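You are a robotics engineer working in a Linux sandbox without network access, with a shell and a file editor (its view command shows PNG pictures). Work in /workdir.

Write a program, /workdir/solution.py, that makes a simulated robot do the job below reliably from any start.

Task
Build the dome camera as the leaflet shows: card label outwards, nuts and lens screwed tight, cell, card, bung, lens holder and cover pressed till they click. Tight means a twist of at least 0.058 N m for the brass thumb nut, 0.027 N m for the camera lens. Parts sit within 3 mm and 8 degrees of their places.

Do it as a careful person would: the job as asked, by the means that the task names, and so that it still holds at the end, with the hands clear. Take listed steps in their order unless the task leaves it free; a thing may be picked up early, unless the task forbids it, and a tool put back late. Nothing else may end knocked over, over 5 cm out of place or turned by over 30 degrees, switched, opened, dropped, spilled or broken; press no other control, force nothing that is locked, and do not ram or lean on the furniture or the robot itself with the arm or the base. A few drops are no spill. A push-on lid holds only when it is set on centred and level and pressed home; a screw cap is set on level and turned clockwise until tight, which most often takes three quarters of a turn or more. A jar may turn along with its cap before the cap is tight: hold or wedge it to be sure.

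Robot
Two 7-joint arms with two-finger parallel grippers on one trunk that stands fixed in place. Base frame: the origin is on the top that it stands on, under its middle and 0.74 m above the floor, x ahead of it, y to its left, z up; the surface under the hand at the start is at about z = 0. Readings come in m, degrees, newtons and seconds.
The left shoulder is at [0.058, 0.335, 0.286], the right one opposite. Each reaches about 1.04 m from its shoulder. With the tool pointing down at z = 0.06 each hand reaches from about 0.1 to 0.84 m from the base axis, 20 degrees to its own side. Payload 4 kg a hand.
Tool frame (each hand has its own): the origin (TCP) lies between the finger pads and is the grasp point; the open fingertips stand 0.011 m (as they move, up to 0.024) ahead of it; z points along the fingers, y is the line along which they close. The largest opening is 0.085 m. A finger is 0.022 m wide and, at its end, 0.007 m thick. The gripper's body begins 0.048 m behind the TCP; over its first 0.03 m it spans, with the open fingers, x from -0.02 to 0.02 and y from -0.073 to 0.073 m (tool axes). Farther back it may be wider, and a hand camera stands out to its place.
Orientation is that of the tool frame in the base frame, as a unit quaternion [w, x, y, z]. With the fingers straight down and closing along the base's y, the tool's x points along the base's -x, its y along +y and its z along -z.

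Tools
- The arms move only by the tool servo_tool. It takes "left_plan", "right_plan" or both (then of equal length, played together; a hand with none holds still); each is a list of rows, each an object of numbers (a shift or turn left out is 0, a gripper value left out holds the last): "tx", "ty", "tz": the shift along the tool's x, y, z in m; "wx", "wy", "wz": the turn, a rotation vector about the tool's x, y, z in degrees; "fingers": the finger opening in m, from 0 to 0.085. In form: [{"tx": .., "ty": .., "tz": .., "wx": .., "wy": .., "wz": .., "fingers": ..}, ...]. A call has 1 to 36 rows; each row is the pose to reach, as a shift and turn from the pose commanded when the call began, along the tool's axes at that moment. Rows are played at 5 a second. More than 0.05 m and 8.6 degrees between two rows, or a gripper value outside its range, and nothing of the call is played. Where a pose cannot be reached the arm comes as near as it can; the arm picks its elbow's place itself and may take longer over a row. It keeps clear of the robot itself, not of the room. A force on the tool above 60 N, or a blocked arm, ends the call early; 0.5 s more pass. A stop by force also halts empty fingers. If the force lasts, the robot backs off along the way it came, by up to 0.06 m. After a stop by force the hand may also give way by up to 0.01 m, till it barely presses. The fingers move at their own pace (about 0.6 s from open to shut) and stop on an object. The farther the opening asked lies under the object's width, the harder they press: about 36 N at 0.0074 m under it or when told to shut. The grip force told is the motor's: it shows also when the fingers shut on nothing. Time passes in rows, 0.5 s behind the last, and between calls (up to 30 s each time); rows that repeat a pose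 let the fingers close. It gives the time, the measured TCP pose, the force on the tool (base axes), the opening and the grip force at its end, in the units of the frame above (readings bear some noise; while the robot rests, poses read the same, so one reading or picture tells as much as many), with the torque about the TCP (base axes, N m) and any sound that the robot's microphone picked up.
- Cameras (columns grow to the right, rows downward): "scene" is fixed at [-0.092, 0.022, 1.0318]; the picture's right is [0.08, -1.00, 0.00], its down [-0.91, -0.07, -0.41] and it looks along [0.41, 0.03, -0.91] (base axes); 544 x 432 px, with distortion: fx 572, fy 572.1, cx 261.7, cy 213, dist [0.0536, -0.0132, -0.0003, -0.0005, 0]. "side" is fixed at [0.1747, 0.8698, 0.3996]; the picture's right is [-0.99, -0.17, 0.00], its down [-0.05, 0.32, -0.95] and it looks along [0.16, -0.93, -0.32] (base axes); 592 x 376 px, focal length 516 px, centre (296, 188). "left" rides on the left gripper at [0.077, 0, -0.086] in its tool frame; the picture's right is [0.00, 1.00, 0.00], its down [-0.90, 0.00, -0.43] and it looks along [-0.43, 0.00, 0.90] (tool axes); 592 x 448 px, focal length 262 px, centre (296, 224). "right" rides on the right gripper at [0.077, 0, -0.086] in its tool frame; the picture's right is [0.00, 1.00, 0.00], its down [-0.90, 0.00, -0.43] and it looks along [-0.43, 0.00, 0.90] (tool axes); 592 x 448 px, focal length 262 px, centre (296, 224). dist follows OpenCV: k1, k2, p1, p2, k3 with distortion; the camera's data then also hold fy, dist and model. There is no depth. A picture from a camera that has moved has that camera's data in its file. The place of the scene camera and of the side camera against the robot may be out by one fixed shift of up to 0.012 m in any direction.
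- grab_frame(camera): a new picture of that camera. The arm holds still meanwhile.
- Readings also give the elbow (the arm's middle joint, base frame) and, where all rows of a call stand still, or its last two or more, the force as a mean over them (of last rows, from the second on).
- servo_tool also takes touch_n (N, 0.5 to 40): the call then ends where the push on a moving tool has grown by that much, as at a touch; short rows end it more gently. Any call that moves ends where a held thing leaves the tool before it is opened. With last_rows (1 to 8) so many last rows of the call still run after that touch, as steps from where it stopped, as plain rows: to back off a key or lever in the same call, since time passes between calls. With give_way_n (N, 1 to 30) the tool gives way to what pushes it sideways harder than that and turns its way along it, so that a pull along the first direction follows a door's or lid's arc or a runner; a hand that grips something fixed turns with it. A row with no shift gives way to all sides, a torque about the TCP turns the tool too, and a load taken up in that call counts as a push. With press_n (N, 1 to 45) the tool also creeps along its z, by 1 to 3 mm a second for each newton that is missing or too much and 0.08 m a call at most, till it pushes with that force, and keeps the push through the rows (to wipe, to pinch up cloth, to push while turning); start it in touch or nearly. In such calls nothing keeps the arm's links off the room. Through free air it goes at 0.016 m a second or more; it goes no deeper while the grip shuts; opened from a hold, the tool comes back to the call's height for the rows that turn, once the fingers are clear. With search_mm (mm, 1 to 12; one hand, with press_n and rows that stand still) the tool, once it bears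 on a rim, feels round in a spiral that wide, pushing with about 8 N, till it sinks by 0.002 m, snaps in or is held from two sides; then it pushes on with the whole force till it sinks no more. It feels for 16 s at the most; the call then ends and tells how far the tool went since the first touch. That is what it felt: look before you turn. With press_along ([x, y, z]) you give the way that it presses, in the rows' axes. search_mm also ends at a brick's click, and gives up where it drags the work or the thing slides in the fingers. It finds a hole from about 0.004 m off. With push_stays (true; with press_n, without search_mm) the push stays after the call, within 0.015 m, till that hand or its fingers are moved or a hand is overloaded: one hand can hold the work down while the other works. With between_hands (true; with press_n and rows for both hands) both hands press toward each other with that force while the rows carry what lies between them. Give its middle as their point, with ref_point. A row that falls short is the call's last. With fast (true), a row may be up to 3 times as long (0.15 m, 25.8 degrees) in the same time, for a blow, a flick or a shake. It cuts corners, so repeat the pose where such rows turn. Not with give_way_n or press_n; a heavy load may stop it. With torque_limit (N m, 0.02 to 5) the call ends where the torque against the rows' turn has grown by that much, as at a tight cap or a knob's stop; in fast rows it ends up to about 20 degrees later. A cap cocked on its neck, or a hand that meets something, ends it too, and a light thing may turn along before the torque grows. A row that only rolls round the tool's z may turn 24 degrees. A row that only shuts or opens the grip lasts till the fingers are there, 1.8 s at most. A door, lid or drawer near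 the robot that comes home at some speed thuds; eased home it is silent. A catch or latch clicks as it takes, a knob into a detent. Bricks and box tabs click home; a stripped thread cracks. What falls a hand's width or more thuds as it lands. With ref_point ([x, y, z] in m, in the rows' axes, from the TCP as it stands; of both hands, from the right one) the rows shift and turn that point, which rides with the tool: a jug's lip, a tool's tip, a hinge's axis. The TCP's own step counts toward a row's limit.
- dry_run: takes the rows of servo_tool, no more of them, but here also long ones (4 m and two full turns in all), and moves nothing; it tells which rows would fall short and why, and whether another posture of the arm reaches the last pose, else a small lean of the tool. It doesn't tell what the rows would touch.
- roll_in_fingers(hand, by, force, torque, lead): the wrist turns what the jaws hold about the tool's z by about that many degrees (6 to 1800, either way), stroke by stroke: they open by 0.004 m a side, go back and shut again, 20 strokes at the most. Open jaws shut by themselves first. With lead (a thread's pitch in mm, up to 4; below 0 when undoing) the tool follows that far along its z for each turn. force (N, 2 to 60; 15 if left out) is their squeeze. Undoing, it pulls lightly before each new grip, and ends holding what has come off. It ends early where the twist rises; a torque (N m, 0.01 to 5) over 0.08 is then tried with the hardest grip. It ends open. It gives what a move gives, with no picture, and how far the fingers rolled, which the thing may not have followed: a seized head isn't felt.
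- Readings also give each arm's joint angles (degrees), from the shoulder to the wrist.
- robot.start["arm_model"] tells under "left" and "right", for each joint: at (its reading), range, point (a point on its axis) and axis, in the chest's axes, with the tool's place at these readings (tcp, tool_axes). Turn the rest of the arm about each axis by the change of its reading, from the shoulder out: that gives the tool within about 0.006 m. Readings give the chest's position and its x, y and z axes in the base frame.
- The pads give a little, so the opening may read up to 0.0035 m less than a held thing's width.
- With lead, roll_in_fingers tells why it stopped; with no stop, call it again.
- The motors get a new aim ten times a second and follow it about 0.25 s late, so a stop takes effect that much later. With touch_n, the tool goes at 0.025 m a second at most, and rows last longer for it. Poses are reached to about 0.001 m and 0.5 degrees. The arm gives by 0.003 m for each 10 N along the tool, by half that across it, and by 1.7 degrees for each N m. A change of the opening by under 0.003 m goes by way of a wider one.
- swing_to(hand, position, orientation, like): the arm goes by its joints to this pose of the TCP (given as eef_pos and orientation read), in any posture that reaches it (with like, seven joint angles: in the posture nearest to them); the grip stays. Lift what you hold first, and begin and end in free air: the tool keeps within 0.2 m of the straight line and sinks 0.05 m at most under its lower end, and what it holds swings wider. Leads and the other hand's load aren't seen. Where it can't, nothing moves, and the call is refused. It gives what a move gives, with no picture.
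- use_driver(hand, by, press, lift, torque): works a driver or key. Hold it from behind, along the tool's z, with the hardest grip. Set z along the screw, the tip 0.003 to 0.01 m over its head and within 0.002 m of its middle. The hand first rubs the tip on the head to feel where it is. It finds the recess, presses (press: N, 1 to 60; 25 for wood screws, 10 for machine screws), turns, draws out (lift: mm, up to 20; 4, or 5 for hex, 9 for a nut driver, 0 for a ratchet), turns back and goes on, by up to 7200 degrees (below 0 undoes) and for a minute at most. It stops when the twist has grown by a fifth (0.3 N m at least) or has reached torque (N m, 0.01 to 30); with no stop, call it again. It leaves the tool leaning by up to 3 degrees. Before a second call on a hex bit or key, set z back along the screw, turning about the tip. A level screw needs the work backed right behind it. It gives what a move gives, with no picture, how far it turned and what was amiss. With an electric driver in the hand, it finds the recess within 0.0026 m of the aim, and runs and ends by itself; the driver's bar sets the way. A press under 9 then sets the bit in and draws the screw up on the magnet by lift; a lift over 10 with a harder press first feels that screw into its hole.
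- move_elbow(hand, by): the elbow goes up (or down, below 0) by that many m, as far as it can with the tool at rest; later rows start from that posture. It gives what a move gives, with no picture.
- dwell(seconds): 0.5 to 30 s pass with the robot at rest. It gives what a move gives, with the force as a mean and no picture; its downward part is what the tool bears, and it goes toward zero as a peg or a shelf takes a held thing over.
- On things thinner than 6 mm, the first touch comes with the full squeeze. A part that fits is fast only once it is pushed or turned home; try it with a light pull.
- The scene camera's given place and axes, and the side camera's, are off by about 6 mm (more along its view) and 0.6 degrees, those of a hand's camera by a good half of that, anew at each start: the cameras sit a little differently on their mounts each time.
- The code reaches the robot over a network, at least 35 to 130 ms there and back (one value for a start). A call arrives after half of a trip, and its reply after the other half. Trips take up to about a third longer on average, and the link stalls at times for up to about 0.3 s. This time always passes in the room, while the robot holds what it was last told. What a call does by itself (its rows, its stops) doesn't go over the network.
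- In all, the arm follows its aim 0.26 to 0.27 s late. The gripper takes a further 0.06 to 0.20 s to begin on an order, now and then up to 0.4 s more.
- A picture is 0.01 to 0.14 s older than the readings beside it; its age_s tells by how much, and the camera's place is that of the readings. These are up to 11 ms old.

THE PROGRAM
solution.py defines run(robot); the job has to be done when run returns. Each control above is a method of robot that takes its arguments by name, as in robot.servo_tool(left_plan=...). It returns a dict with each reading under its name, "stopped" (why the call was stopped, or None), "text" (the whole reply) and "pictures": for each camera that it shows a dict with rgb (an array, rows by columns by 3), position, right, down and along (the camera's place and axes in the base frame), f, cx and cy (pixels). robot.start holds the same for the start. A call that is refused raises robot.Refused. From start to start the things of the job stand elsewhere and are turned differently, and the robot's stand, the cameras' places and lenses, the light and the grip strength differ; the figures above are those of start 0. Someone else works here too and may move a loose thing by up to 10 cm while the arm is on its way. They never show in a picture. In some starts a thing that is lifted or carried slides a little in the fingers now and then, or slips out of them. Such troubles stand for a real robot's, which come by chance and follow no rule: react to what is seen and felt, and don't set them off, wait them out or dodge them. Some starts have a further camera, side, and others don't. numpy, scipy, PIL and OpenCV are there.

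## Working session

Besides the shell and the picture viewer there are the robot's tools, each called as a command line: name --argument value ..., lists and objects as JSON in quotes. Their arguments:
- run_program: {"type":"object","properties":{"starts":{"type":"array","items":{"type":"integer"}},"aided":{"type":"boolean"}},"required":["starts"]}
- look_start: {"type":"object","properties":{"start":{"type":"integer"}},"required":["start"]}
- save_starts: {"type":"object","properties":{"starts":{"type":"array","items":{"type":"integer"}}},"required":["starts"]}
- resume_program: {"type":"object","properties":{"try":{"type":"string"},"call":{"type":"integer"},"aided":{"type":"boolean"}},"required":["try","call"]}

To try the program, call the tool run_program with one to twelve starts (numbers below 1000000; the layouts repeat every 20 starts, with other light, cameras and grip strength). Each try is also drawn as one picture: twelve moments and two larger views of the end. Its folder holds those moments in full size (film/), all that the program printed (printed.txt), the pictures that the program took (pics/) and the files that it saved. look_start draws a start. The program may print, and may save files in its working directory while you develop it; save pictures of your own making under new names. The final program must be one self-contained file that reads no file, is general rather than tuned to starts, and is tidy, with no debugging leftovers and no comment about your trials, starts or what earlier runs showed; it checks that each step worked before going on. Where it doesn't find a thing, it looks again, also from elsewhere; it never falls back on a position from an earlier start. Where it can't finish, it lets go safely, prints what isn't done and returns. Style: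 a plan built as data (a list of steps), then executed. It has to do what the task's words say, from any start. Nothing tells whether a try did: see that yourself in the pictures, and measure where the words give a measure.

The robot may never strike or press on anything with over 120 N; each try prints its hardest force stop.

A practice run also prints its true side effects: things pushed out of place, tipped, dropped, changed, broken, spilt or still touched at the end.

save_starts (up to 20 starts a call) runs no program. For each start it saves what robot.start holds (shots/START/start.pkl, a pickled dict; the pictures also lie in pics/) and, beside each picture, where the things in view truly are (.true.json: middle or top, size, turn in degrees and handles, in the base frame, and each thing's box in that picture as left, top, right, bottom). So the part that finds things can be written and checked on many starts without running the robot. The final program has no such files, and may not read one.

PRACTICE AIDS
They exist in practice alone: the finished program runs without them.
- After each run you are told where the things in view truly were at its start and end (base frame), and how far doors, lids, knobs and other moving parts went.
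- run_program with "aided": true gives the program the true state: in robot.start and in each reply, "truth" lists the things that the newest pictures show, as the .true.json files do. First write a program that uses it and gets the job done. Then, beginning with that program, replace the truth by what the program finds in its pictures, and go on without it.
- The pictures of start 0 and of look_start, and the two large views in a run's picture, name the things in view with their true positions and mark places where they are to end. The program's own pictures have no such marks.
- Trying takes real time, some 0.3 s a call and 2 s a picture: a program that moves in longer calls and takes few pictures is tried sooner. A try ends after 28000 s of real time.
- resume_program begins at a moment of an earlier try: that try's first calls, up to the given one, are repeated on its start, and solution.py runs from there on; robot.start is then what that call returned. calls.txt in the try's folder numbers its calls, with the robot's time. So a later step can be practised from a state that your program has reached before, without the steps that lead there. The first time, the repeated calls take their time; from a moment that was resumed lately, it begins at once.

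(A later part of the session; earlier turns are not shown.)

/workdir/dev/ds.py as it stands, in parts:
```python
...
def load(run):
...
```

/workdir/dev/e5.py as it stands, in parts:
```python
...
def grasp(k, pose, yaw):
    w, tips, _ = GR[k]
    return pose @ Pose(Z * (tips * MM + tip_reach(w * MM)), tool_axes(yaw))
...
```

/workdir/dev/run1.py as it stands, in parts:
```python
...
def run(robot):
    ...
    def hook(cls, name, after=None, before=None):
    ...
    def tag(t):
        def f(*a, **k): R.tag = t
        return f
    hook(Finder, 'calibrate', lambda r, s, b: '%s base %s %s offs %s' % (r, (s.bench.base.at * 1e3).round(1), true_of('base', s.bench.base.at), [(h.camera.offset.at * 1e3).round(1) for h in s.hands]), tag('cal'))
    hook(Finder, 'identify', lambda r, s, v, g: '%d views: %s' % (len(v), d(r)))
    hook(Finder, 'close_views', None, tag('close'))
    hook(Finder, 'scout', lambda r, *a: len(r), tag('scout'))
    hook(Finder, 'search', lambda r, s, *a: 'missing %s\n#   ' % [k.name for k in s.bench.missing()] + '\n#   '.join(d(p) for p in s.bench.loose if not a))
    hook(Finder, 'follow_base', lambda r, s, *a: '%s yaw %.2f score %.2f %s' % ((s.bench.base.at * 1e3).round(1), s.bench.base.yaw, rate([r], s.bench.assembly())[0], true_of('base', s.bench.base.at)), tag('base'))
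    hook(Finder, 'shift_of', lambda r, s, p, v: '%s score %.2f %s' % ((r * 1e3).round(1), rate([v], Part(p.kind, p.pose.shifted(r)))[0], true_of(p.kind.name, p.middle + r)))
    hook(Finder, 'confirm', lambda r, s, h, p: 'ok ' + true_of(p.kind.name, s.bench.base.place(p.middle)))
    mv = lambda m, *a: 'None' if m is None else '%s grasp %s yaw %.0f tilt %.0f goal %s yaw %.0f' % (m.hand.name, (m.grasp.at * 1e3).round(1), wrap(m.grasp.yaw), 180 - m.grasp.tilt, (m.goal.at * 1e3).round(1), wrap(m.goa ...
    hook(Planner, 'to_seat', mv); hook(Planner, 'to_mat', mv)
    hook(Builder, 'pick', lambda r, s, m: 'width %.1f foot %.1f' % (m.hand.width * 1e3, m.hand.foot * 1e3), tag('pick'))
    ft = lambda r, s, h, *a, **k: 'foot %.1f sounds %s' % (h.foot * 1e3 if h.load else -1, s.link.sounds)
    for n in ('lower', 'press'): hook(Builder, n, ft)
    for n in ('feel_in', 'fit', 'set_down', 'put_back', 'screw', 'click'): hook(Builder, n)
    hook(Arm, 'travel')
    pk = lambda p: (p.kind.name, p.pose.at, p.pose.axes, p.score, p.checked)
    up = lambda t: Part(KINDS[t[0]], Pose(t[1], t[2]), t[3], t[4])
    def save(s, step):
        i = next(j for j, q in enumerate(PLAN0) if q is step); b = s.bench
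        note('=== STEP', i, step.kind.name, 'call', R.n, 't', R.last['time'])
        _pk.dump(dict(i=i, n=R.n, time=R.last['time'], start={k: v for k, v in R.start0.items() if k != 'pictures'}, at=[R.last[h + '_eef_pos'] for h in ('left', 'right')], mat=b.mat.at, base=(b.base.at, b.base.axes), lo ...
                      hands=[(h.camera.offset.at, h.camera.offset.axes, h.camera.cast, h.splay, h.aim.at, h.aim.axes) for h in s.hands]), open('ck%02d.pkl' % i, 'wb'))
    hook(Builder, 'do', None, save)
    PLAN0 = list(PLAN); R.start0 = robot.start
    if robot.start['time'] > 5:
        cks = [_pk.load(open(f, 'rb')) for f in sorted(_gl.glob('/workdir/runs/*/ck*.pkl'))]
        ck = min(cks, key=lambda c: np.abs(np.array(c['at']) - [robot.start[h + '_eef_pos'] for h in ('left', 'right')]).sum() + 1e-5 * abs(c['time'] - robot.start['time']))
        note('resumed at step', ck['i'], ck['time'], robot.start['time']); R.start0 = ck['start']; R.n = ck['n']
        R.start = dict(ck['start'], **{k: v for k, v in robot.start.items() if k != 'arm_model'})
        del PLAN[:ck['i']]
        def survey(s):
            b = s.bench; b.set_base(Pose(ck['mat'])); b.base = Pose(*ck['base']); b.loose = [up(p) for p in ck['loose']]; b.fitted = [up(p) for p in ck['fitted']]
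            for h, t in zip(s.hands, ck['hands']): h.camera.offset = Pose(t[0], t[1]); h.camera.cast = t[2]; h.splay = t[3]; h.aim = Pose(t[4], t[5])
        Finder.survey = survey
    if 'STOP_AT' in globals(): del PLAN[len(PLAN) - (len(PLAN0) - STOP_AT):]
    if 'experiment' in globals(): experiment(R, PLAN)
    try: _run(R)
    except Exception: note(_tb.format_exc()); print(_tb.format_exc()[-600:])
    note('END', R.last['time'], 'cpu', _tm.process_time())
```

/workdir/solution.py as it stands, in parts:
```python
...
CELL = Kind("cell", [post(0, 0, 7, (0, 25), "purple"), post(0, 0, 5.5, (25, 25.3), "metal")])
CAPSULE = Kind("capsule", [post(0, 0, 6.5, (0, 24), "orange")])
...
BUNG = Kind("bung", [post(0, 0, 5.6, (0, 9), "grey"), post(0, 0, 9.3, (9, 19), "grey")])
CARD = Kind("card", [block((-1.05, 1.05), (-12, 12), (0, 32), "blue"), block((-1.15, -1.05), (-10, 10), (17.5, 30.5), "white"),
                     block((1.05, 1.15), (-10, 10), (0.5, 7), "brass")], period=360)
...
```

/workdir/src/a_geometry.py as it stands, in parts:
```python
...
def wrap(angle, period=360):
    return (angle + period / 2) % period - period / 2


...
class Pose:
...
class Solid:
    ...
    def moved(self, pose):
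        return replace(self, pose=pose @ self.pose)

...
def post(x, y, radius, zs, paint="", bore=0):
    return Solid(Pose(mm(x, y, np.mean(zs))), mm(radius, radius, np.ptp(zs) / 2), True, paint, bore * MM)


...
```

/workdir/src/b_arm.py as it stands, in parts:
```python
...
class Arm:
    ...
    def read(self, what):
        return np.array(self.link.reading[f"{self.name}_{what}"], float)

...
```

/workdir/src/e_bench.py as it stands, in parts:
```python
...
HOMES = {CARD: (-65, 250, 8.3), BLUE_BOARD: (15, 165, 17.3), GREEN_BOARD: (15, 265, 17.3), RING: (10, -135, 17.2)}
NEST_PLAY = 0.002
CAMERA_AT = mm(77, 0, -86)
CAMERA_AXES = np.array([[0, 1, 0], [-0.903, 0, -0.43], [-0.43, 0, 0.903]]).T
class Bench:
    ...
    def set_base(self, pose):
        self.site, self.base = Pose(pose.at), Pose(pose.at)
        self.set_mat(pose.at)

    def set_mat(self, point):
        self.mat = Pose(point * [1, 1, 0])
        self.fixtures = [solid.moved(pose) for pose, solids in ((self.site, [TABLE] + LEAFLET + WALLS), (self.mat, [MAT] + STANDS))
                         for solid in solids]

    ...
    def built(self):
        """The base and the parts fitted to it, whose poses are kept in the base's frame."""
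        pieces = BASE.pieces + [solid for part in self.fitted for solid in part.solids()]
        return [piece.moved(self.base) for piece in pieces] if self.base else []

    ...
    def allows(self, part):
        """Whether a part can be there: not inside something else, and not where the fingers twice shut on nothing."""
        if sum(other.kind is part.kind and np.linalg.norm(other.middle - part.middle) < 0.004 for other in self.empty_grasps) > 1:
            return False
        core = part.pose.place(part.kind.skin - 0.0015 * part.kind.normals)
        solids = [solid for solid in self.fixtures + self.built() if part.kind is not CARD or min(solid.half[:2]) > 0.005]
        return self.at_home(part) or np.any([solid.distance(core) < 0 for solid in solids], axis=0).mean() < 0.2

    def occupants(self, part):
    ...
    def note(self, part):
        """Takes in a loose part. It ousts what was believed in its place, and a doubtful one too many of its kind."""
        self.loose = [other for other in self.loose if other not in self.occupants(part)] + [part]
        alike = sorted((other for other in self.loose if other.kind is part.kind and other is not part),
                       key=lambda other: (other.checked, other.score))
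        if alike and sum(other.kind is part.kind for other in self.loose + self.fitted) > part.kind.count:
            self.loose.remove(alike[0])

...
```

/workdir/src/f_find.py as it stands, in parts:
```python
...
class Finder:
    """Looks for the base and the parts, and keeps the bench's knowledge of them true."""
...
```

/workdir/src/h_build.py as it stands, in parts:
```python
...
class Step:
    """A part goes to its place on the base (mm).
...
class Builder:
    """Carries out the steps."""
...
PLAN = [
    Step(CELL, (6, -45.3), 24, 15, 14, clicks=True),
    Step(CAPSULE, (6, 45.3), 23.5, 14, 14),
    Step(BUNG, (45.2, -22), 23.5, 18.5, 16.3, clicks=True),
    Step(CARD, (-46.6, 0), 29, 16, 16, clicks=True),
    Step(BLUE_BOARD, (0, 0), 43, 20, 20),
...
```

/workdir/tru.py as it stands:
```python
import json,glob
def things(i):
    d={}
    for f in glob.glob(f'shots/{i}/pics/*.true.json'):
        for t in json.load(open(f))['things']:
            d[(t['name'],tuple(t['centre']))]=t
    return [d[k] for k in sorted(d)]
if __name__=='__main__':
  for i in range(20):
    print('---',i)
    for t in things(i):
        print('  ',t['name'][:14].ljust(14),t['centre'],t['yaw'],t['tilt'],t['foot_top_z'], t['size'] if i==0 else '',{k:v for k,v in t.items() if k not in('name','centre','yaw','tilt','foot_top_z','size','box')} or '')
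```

```bash
cd /workdir && python - <<'E'
p='src/e_bench.py';s=open(p).read()
s=s.replace('''NEST_PLAY = 0.002
''','''SOCKETS = {CELL: (6, -45.3), CAPSULE: (6, 45.3), BUNG: (45.2, -22)}
NEST_PLAY = 0.002
''')
s=s.replace('''        solids = [solid for solid in self.fixtures + self.built() if part.kind is not CARD or min(solid.half[:2]) > 0.005]
''','''        solids = [solid for solid in self.fixtures + self.built() if part.kind is not CARD or min(solid.half[:2]) > 0.005]
        solids += [post(*place, 9, (14, 23.5)).moved(self.base) for kind, place in SOCKETS.items() if kind is not part.kind]
''')
s=s.replace('''"""Whether a part can be there: not inside something else, and not where the fingers twice shut on nothing."""''','''"""Whether a part can be there: not inside something or another's socket, nor where the fingers twice shut on nothing."""''')
open(p,'w').write(s)
p='src/h_build.py';s=open(p).read()
s=s.replace("Step(CELL, (6, -45.3),","Step(CELL, SOCKETS[CELL],").replace("Step(CAPSULE, (6, 45.3),","Step(CAPSULE, SOCKETS[CAPSULE],").replace("Step(BUNG, (45.2, -22),","Step(BUNG, SOCKETS[BUNG],")
open(p,'w').write(s)
p='dev/run1.py';s=open(p).read()
a=s.index("    mv = lambda m");b=s.index("    pk = lambda p")
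s=s[:a]+'''    mv = lambda m, *a: 'None' if m is None else '%s grasp %s yaw %.0f tilt %.0f goal %s yaw %.0f tilt %.0f%s' % (m.hand.name, (m.grasp.at * 1e3).round(1), wrap(m.grasp.yaw), 180 - m.grasp.tilt, (m.goal.at * 1e3).round(1), wrap(m.goal.yaw), m.goal.tilt, ' STAGING' * m.staging + ' RELAY' * bool(m.relay))
    hook(Planner, 'choose', mv)
    hook(Builder, 'take', lambda r, s, m: 'width %.1f foot %.1f' % (m.hand.width * 1e3, m.hand.foot * 1e3), tag('pick'))
    ft = lambda r, s, h, *a, **k: 'foot %.1f latched %s' % (h.foot * 1e3 if h.load else -1, s.link.latched)
    for n in ('lower', 'press'): hook(Builder, n, ft)
    hook(Builder, 'seated', lambda r, *a: 'no' if r is None else 'YES')
    for n in ('lift', 'bring', 'hand_over', 'insert', 'set_down', 'screw', 'fasten', 'push', 'let_go'): hook(Builder, n)
    hook(Builder, 'recover', lambda *a: 'done', lambda *a: note('RECOVER'))
    hook(Arm, 'travel'); hook(Finder, 'locate')
    def catch(cls, name):
        f = getattr(cls, name)
        def g(*a, **k):
            try: return f(*a, **k)
            except Trouble: raise
            except Exception:
                note('CRASH', _tb.format_exc()); print(_tb.format_exc()[-700:]); raise
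        setattr(cls, name, g)
    catch(Builder, 'do'); catch(Finder, 'survey')
'''+s[b:]
s=s.replace("""    if 'STOP_AT'""","""    if 'inject' in globals(): inject(R, note)
    if 'STOP_AT'""")
s=s[:s.index("    if robot.start['time'] > 5:")]+'''    if robot.start['time'] > 5:
        cks = [_pk.load(open(f, 'rb')) for f in sorted(_gl.glob('/workdir/runs/*/ck*.pkl'))]
        ck = min(cks, key=lambda c: np.abs(np.array(c['at']) - [robot.start[h + '_eef_pos'] for h in ('left', 'right')]).sum() + 1e-5 * abs(c['time'] - robot.start['time']))
        note('resumed at step', ck['i'], ck['time'], robot.start['time']); R.start0 = ck['start']; R.n = ck['n']
        R.start = dict(ck['start'], **{k: v for k, v in robot.start.items() if k != 'arm_model'})
        del PLAN[:ck['i']]
        def survey(s):
            b = s.bench; b.set_base(Pose(ck['site'])); b.set_mat(ck['mat']); b.base = Pose(*ck['base']); b.loose = [up(p) for p in ck['loose']]; b.fitted = [up(p) for p in ck['fitted']]
            for h, t in zip(s.hands, ck['hands']): h.camera.offset = Pose(t[0], t[1]); h.camera.cast = t[2]; h.splay = t[3]; h.aim = Pose(t[4], t[5])
        Finder.survey = survey
        _init = Builder.__init__
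        def init(s, r): _init(s, r); s.done = PLAN0[:ck['i']]
        Builder.__init__ = init
'''+s[s.index("    if 'inject' in globals()"):]
s=s.replace("mat=b.mat.at,","mat=b.mat.at, site=b.site.at,")
open(p,'w').write(s)
E
cat dev/run1.py | sed -n 28,60p; ./build dev/rec.py dev/run1.py; cat v/t9.txt | tail -n +60 | grep -vE "^(GRIP|SET).*(spacer|nut|lens|bung|cell|capsule|collar).*(tilt 0|part tilt 0)"
```

```text
        return f
    hook(Finder, 'calibrate', lambda r, s, b: '%s base %s %s offs %s' % (r, (s.bench.base.at * 1e3).round(1), true_of('base', s.bench.base.at), [(h.camera.offset.at * 1e3).round(1) for h in s.hands]), tag('cal'))
    hook(Finder, 'identify', lambda r, s, v, g: '%d views: %s' % (len(v), d(r)))
    hook(Finder, 'close_views', None, tag('close'))
    hook(Finder, 'scout', lambda r, *a: len(r), tag('scout'))
    hook(Finder, 'search', lambda r, s, *a: 'missing %s\n#   ' % [k.name for k in s.bench.missing()] + '\n#   '.join(d(p) for p in s.bench.loose if not a))
    hook(Finder, 'follow_base', lambda r, s, *a: '%s yaw %.2f score %.2f %s' % ((s.bench.base.at * 1e3).round(1), s.bench.base.yaw, rate([r], s.bench.assembly())[0], true_of('base', s.bench.base.at)), tag('base'))
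    hook(Finder, 'shift_of', lambda r, s, p, v: '%s score %.2f %s' % ((r * 1e3).round(1), rate([v], Part(p.kind, p.pose.shifted(r)))[0], true_of(p.kind.name, p.middle + r)))
    hook(Finder, 'confirm', lambda r, s, h, p: 'ok ' + true_of(p.kind.name, s.bench.base.place(p.middle)))
    mv = lambda m, *a: 'None' if m is None else '%s grasp %s yaw %.0f tilt %.0f goal %s yaw %.0f tilt %.0f%s' % (m.hand.name, (m.grasp.at * 1e3).round(1), wrap(m.grasp.yaw), 180 - m.grasp.tilt, (m.goal.at * 1e3).round(1), wrap(m.goal.yaw), m.goal.tilt, ' STAGING' * m.staging + ' RELAY' * bool(m.relay))
    hook(Planner, 'choose', mv)
    hook(Builder, 'take', lambda r, s, m: 'width %.1f foot %.1f' % (m.hand.width * 1e3, m.hand.foot * 1e3), tag('pick'))
    ft = lambda r, s, h, *a, **k: 'foot %.1f latched %s' % (h.foot * 1e3 if h.load else -1, s.link.latched)
    for n in ('lower', 'press'): hook(Builder, n, ft)
    hook(Builder, 'seated', lambda r, *a: 'no' if r is None else 'YES')
    for n in ('lift', 'bring', 'hand_over', 'insert', 'set_down', 'screw', 'fasten', 'push', 'let_go'): hook(Builder, n)
    hook(Builder, 'recover', lambda *a: 'done', lambda *a: note('RECOVER'))
    hook(Arm, 'travel'); hook(Finder, 'locate')
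    def catch(cls, name):
        f = getattr(cls, name)
        def g(*a, **k):
            try: return f(*a, **k)
            except Trouble: raise
            except Exception:
                note('CRASH', _tb.format_exc()); print(_tb.format_exc()[-700:]); raise
        setattr(cls, name, g)
    catch(Builder, 'do'); catch(Finder, 'survey')
    pk = lambda p: (p.kind.name, p.pose.at, p.pose.axes, p.score, p.checked)
    up = lambda t: Part(KINDS[t[0]], Pose(t[1], t[2]), t[3], t[4])
    def save(s, step):
        i = next(j for j, q in enumerate(PLAN0) if q is step); b = s.bench
        note('=== STEP', i, step.kind.name, 'call', R.n, 't', R.last['time'])
        _pk.dump(dict(i=i, n=R.n, time=R.last['time'], start={k: v for k, v in R.start0.items() if k != 'pictures'}, at=[R.last[h + '_eef_pos'] for h in ('left', 'right')], mat=b.mat.at, site=b.site.at, base=(b.base.at, b.base.axes), loose=[pk(p) for p in b.loose], fitted=[pk(p) for p in b.fitted],
1957 solution.py
=== 7
GRIP nut right bear 7.6 dy 0.0 tool tilt 20 part tilt 90
SET nut tilt 20 drop 0.9 tool tilt 50 [0.1001 0.0602 0.0159]
The dome camera is built.
cpu 35 sim 1257
=== 8
The dome camera is built.
cpu 15 sim 1161
=== 9
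The dome camera is built.
cpu 25 sim 1212
=== 10
GRIP nut left bear 5.7 dy 0.3 tool tilt 50 part tilt 90
SET nut tilt 90 drop 0.0 tool tilt 50 [ 0.1    -0.06    0.0148]
GRIP nut left bear 6.2 dy -0.3 tool tilt 50 part tilt 90
SET nut tilt 20 drop 0.2 tool tilt 20 [ 0.1001 -0.0602  0.0152]
The dome camera is built.
cpu 39 sim 1278
=== 11
The dome camera is built.
cpu 25 sim 1215
```

```bash
cd /workdir/dev && pkill -f t9.py; (timeout 570 python t9.py $(seq 12 19) > ../v/t9b.txt 2>&1 &) ; timeout 570 python fake.py full 17 slip:cell move:bung 2>&1 | cut -c1-150 | grep -v "GRIP.*part tilt 0" ; cat ../v/t9b.txt | grep -vE "^(GRIP|SET).*(spacer|nut|lens|bung|cell|capsule|collar).*(tilt 0|part tilt 0)"
```

```text
  (made up nut )
  (made up lens )
=== layout 17 [ 0.27 -0.02  0.  ]
  t 222 ~~ slips cell
Trying the cell again: it slipped out of the fingers.
  t 267 GRIP cell right bear 11.9 dy -0.3 tool tilt 40 part tilt 90
  t 278 SET cell tilt 10 drop -0.0 tool tilt 40 [-0.08    0.09    0.0217]
  t 305 FIT cell right err [-0.1  0.1  1. ] yaw -150 tilt 0
  t 350 GRIP capsule left bear 10.3 dy 0.0 tool tilt 50 part tilt 90
  t 368 SET capsule tilt 10 drop 0.1 tool tilt 30 [0.1001 0.0599 0.021 ]
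  t 394 FIT capsule left err [ 0. -0.  0.] yaw 90 tilt 0
  t 406 ~~ moved bung
Trying the bung again: it is no longer there.
  t 443 FIT bung left err [-0.   0.1  2.2] yaw -3 tilt 0
  t 478 FIT card right err [-0. -0.  0.] yaw 0 tilt 0
  t 507 FIT blue board right err [-0. -0.  0.] yaw 0 tilt 0
  t 538 FIT spacer right err [0. 0. 0.] yaw 115 tilt 0
  t 568 FIT spacer right err [-0.2  0.1  0. ] yaw 5 tilt 0
  t 590 GRIP spacer right bear 9.1 dy -0.2 tool tilt 40 part tilt 90
  t 603 SET spacer tilt 90 drop -0.0 tool tilt 40 [0.0999 0.06   0.014 ]
  t 620 GRIP spacer right bear 8.6 dy -0.1 tool tilt 20 part tilt 90
  t 632 SET spacer tilt 20 drop 1.5 tool tilt 50 [0.1    0.06   0.0172]
  t 668 FIT spacer right err [0. 0. 0.] yaw 90 tilt 0
  t 697 FIT green board right err [ 0.1 -0.   0. ] yaw 0 tilt 0
  t 920 FIT nut left err [-0.  -0.   0.4] yaw -0 tilt 0
  t1141 FIT nut left err [-0.1  0.   0.4] yaw 161 tilt 0
  t1357 FIT nut left err [-0.1  0.   0.4] yaw -9 tilt 0
  t1386 FIT lens holder left err [ 0.2 -0.1  0.3] yaw 90 tilt 0
  t1412 FIT lamp ring left err [-0.  -0.1  0. ] yaw 0 tilt 0
  t1633 FIT lens left err [ 0.  -0.   0.2] yaw 0 tilt 0
  t1661 FIT collar left err [0.  0.  0.2] yaw -15 tilt 0
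  t1696 FIT cover right err [ 0.  -0.   1.3] yaw -87 tilt 0
The dome camera is built.
--- done 17 sim 1700 cpu 245 pics 141
=== 12
GRIP collar left bear 13.7 dy 0.0 tool tilt 10 part tilt 30
The dome camera is built.
cpu 26 sim 1181
=== 13
GRIP card right bear 12.2 dy -0.0 tool tilt 10 part tilt 0
The dome camera is built.
cpu 33 sim 1217
=== 14
GRIP card right bear 12.2 dy 0.1 tool tilt 10 part tilt 0
The dome camera is built.
cpu 34 sim 1195
=== 15
The dome camera is built.
cpu 21 sim 1181
=== 16
GRIP lens right bear 6.4 dy -0.0 tool tilt 40 part tilt 180
SET lens tilt 90 drop -0.0 tool tilt 50 [ 0.1    -0.06    0.0179]
GRIP lens right bear 13.5 dy -0.0 tool tilt 30 part tilt 90
SET lens tilt 10 drop -0.0 tool tilt 50 [ 0.1    -0.06    0.0193]
The dome camera is built.
cpu 42 sim 1255
  (made up nut )
  (made up lens )
=== 17
GRIP capsule left bear 11.4 dy 0.3 tool tilt 50 part tilt 90
SET capsule tilt 10 drop 0.1 tool tilt 30 [0.0998 0.0601 0.021 ]
GRIP spacer right bear 9.1 dy -0.2 tool tilt 40 part tilt 90
SET spacer tilt 90 drop -0.0 tool tilt 40 [0.1   0.06  0.014]
GRIP spacer right bear 8.6 dy -0.1 tool tilt 20 part tilt 90
SET spacer tilt 20 drop 1.5 tool tilt 50 [0.1    0.06   0.0172]
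The dome camera is built.
cpu 26 sim 1216
=== 18
The dome camera is built.
cpu 29 sim 1229
=== 19
GRIP collar left bear 13.7 dy 0.0 tool tilt 1 part tilt 21
The dome camera is built.
cpu 23 sim 1166
```

```bash
cd /workdir && ./build dev/rec.py dev/run1.py
```

```text
1957 solution.py
```

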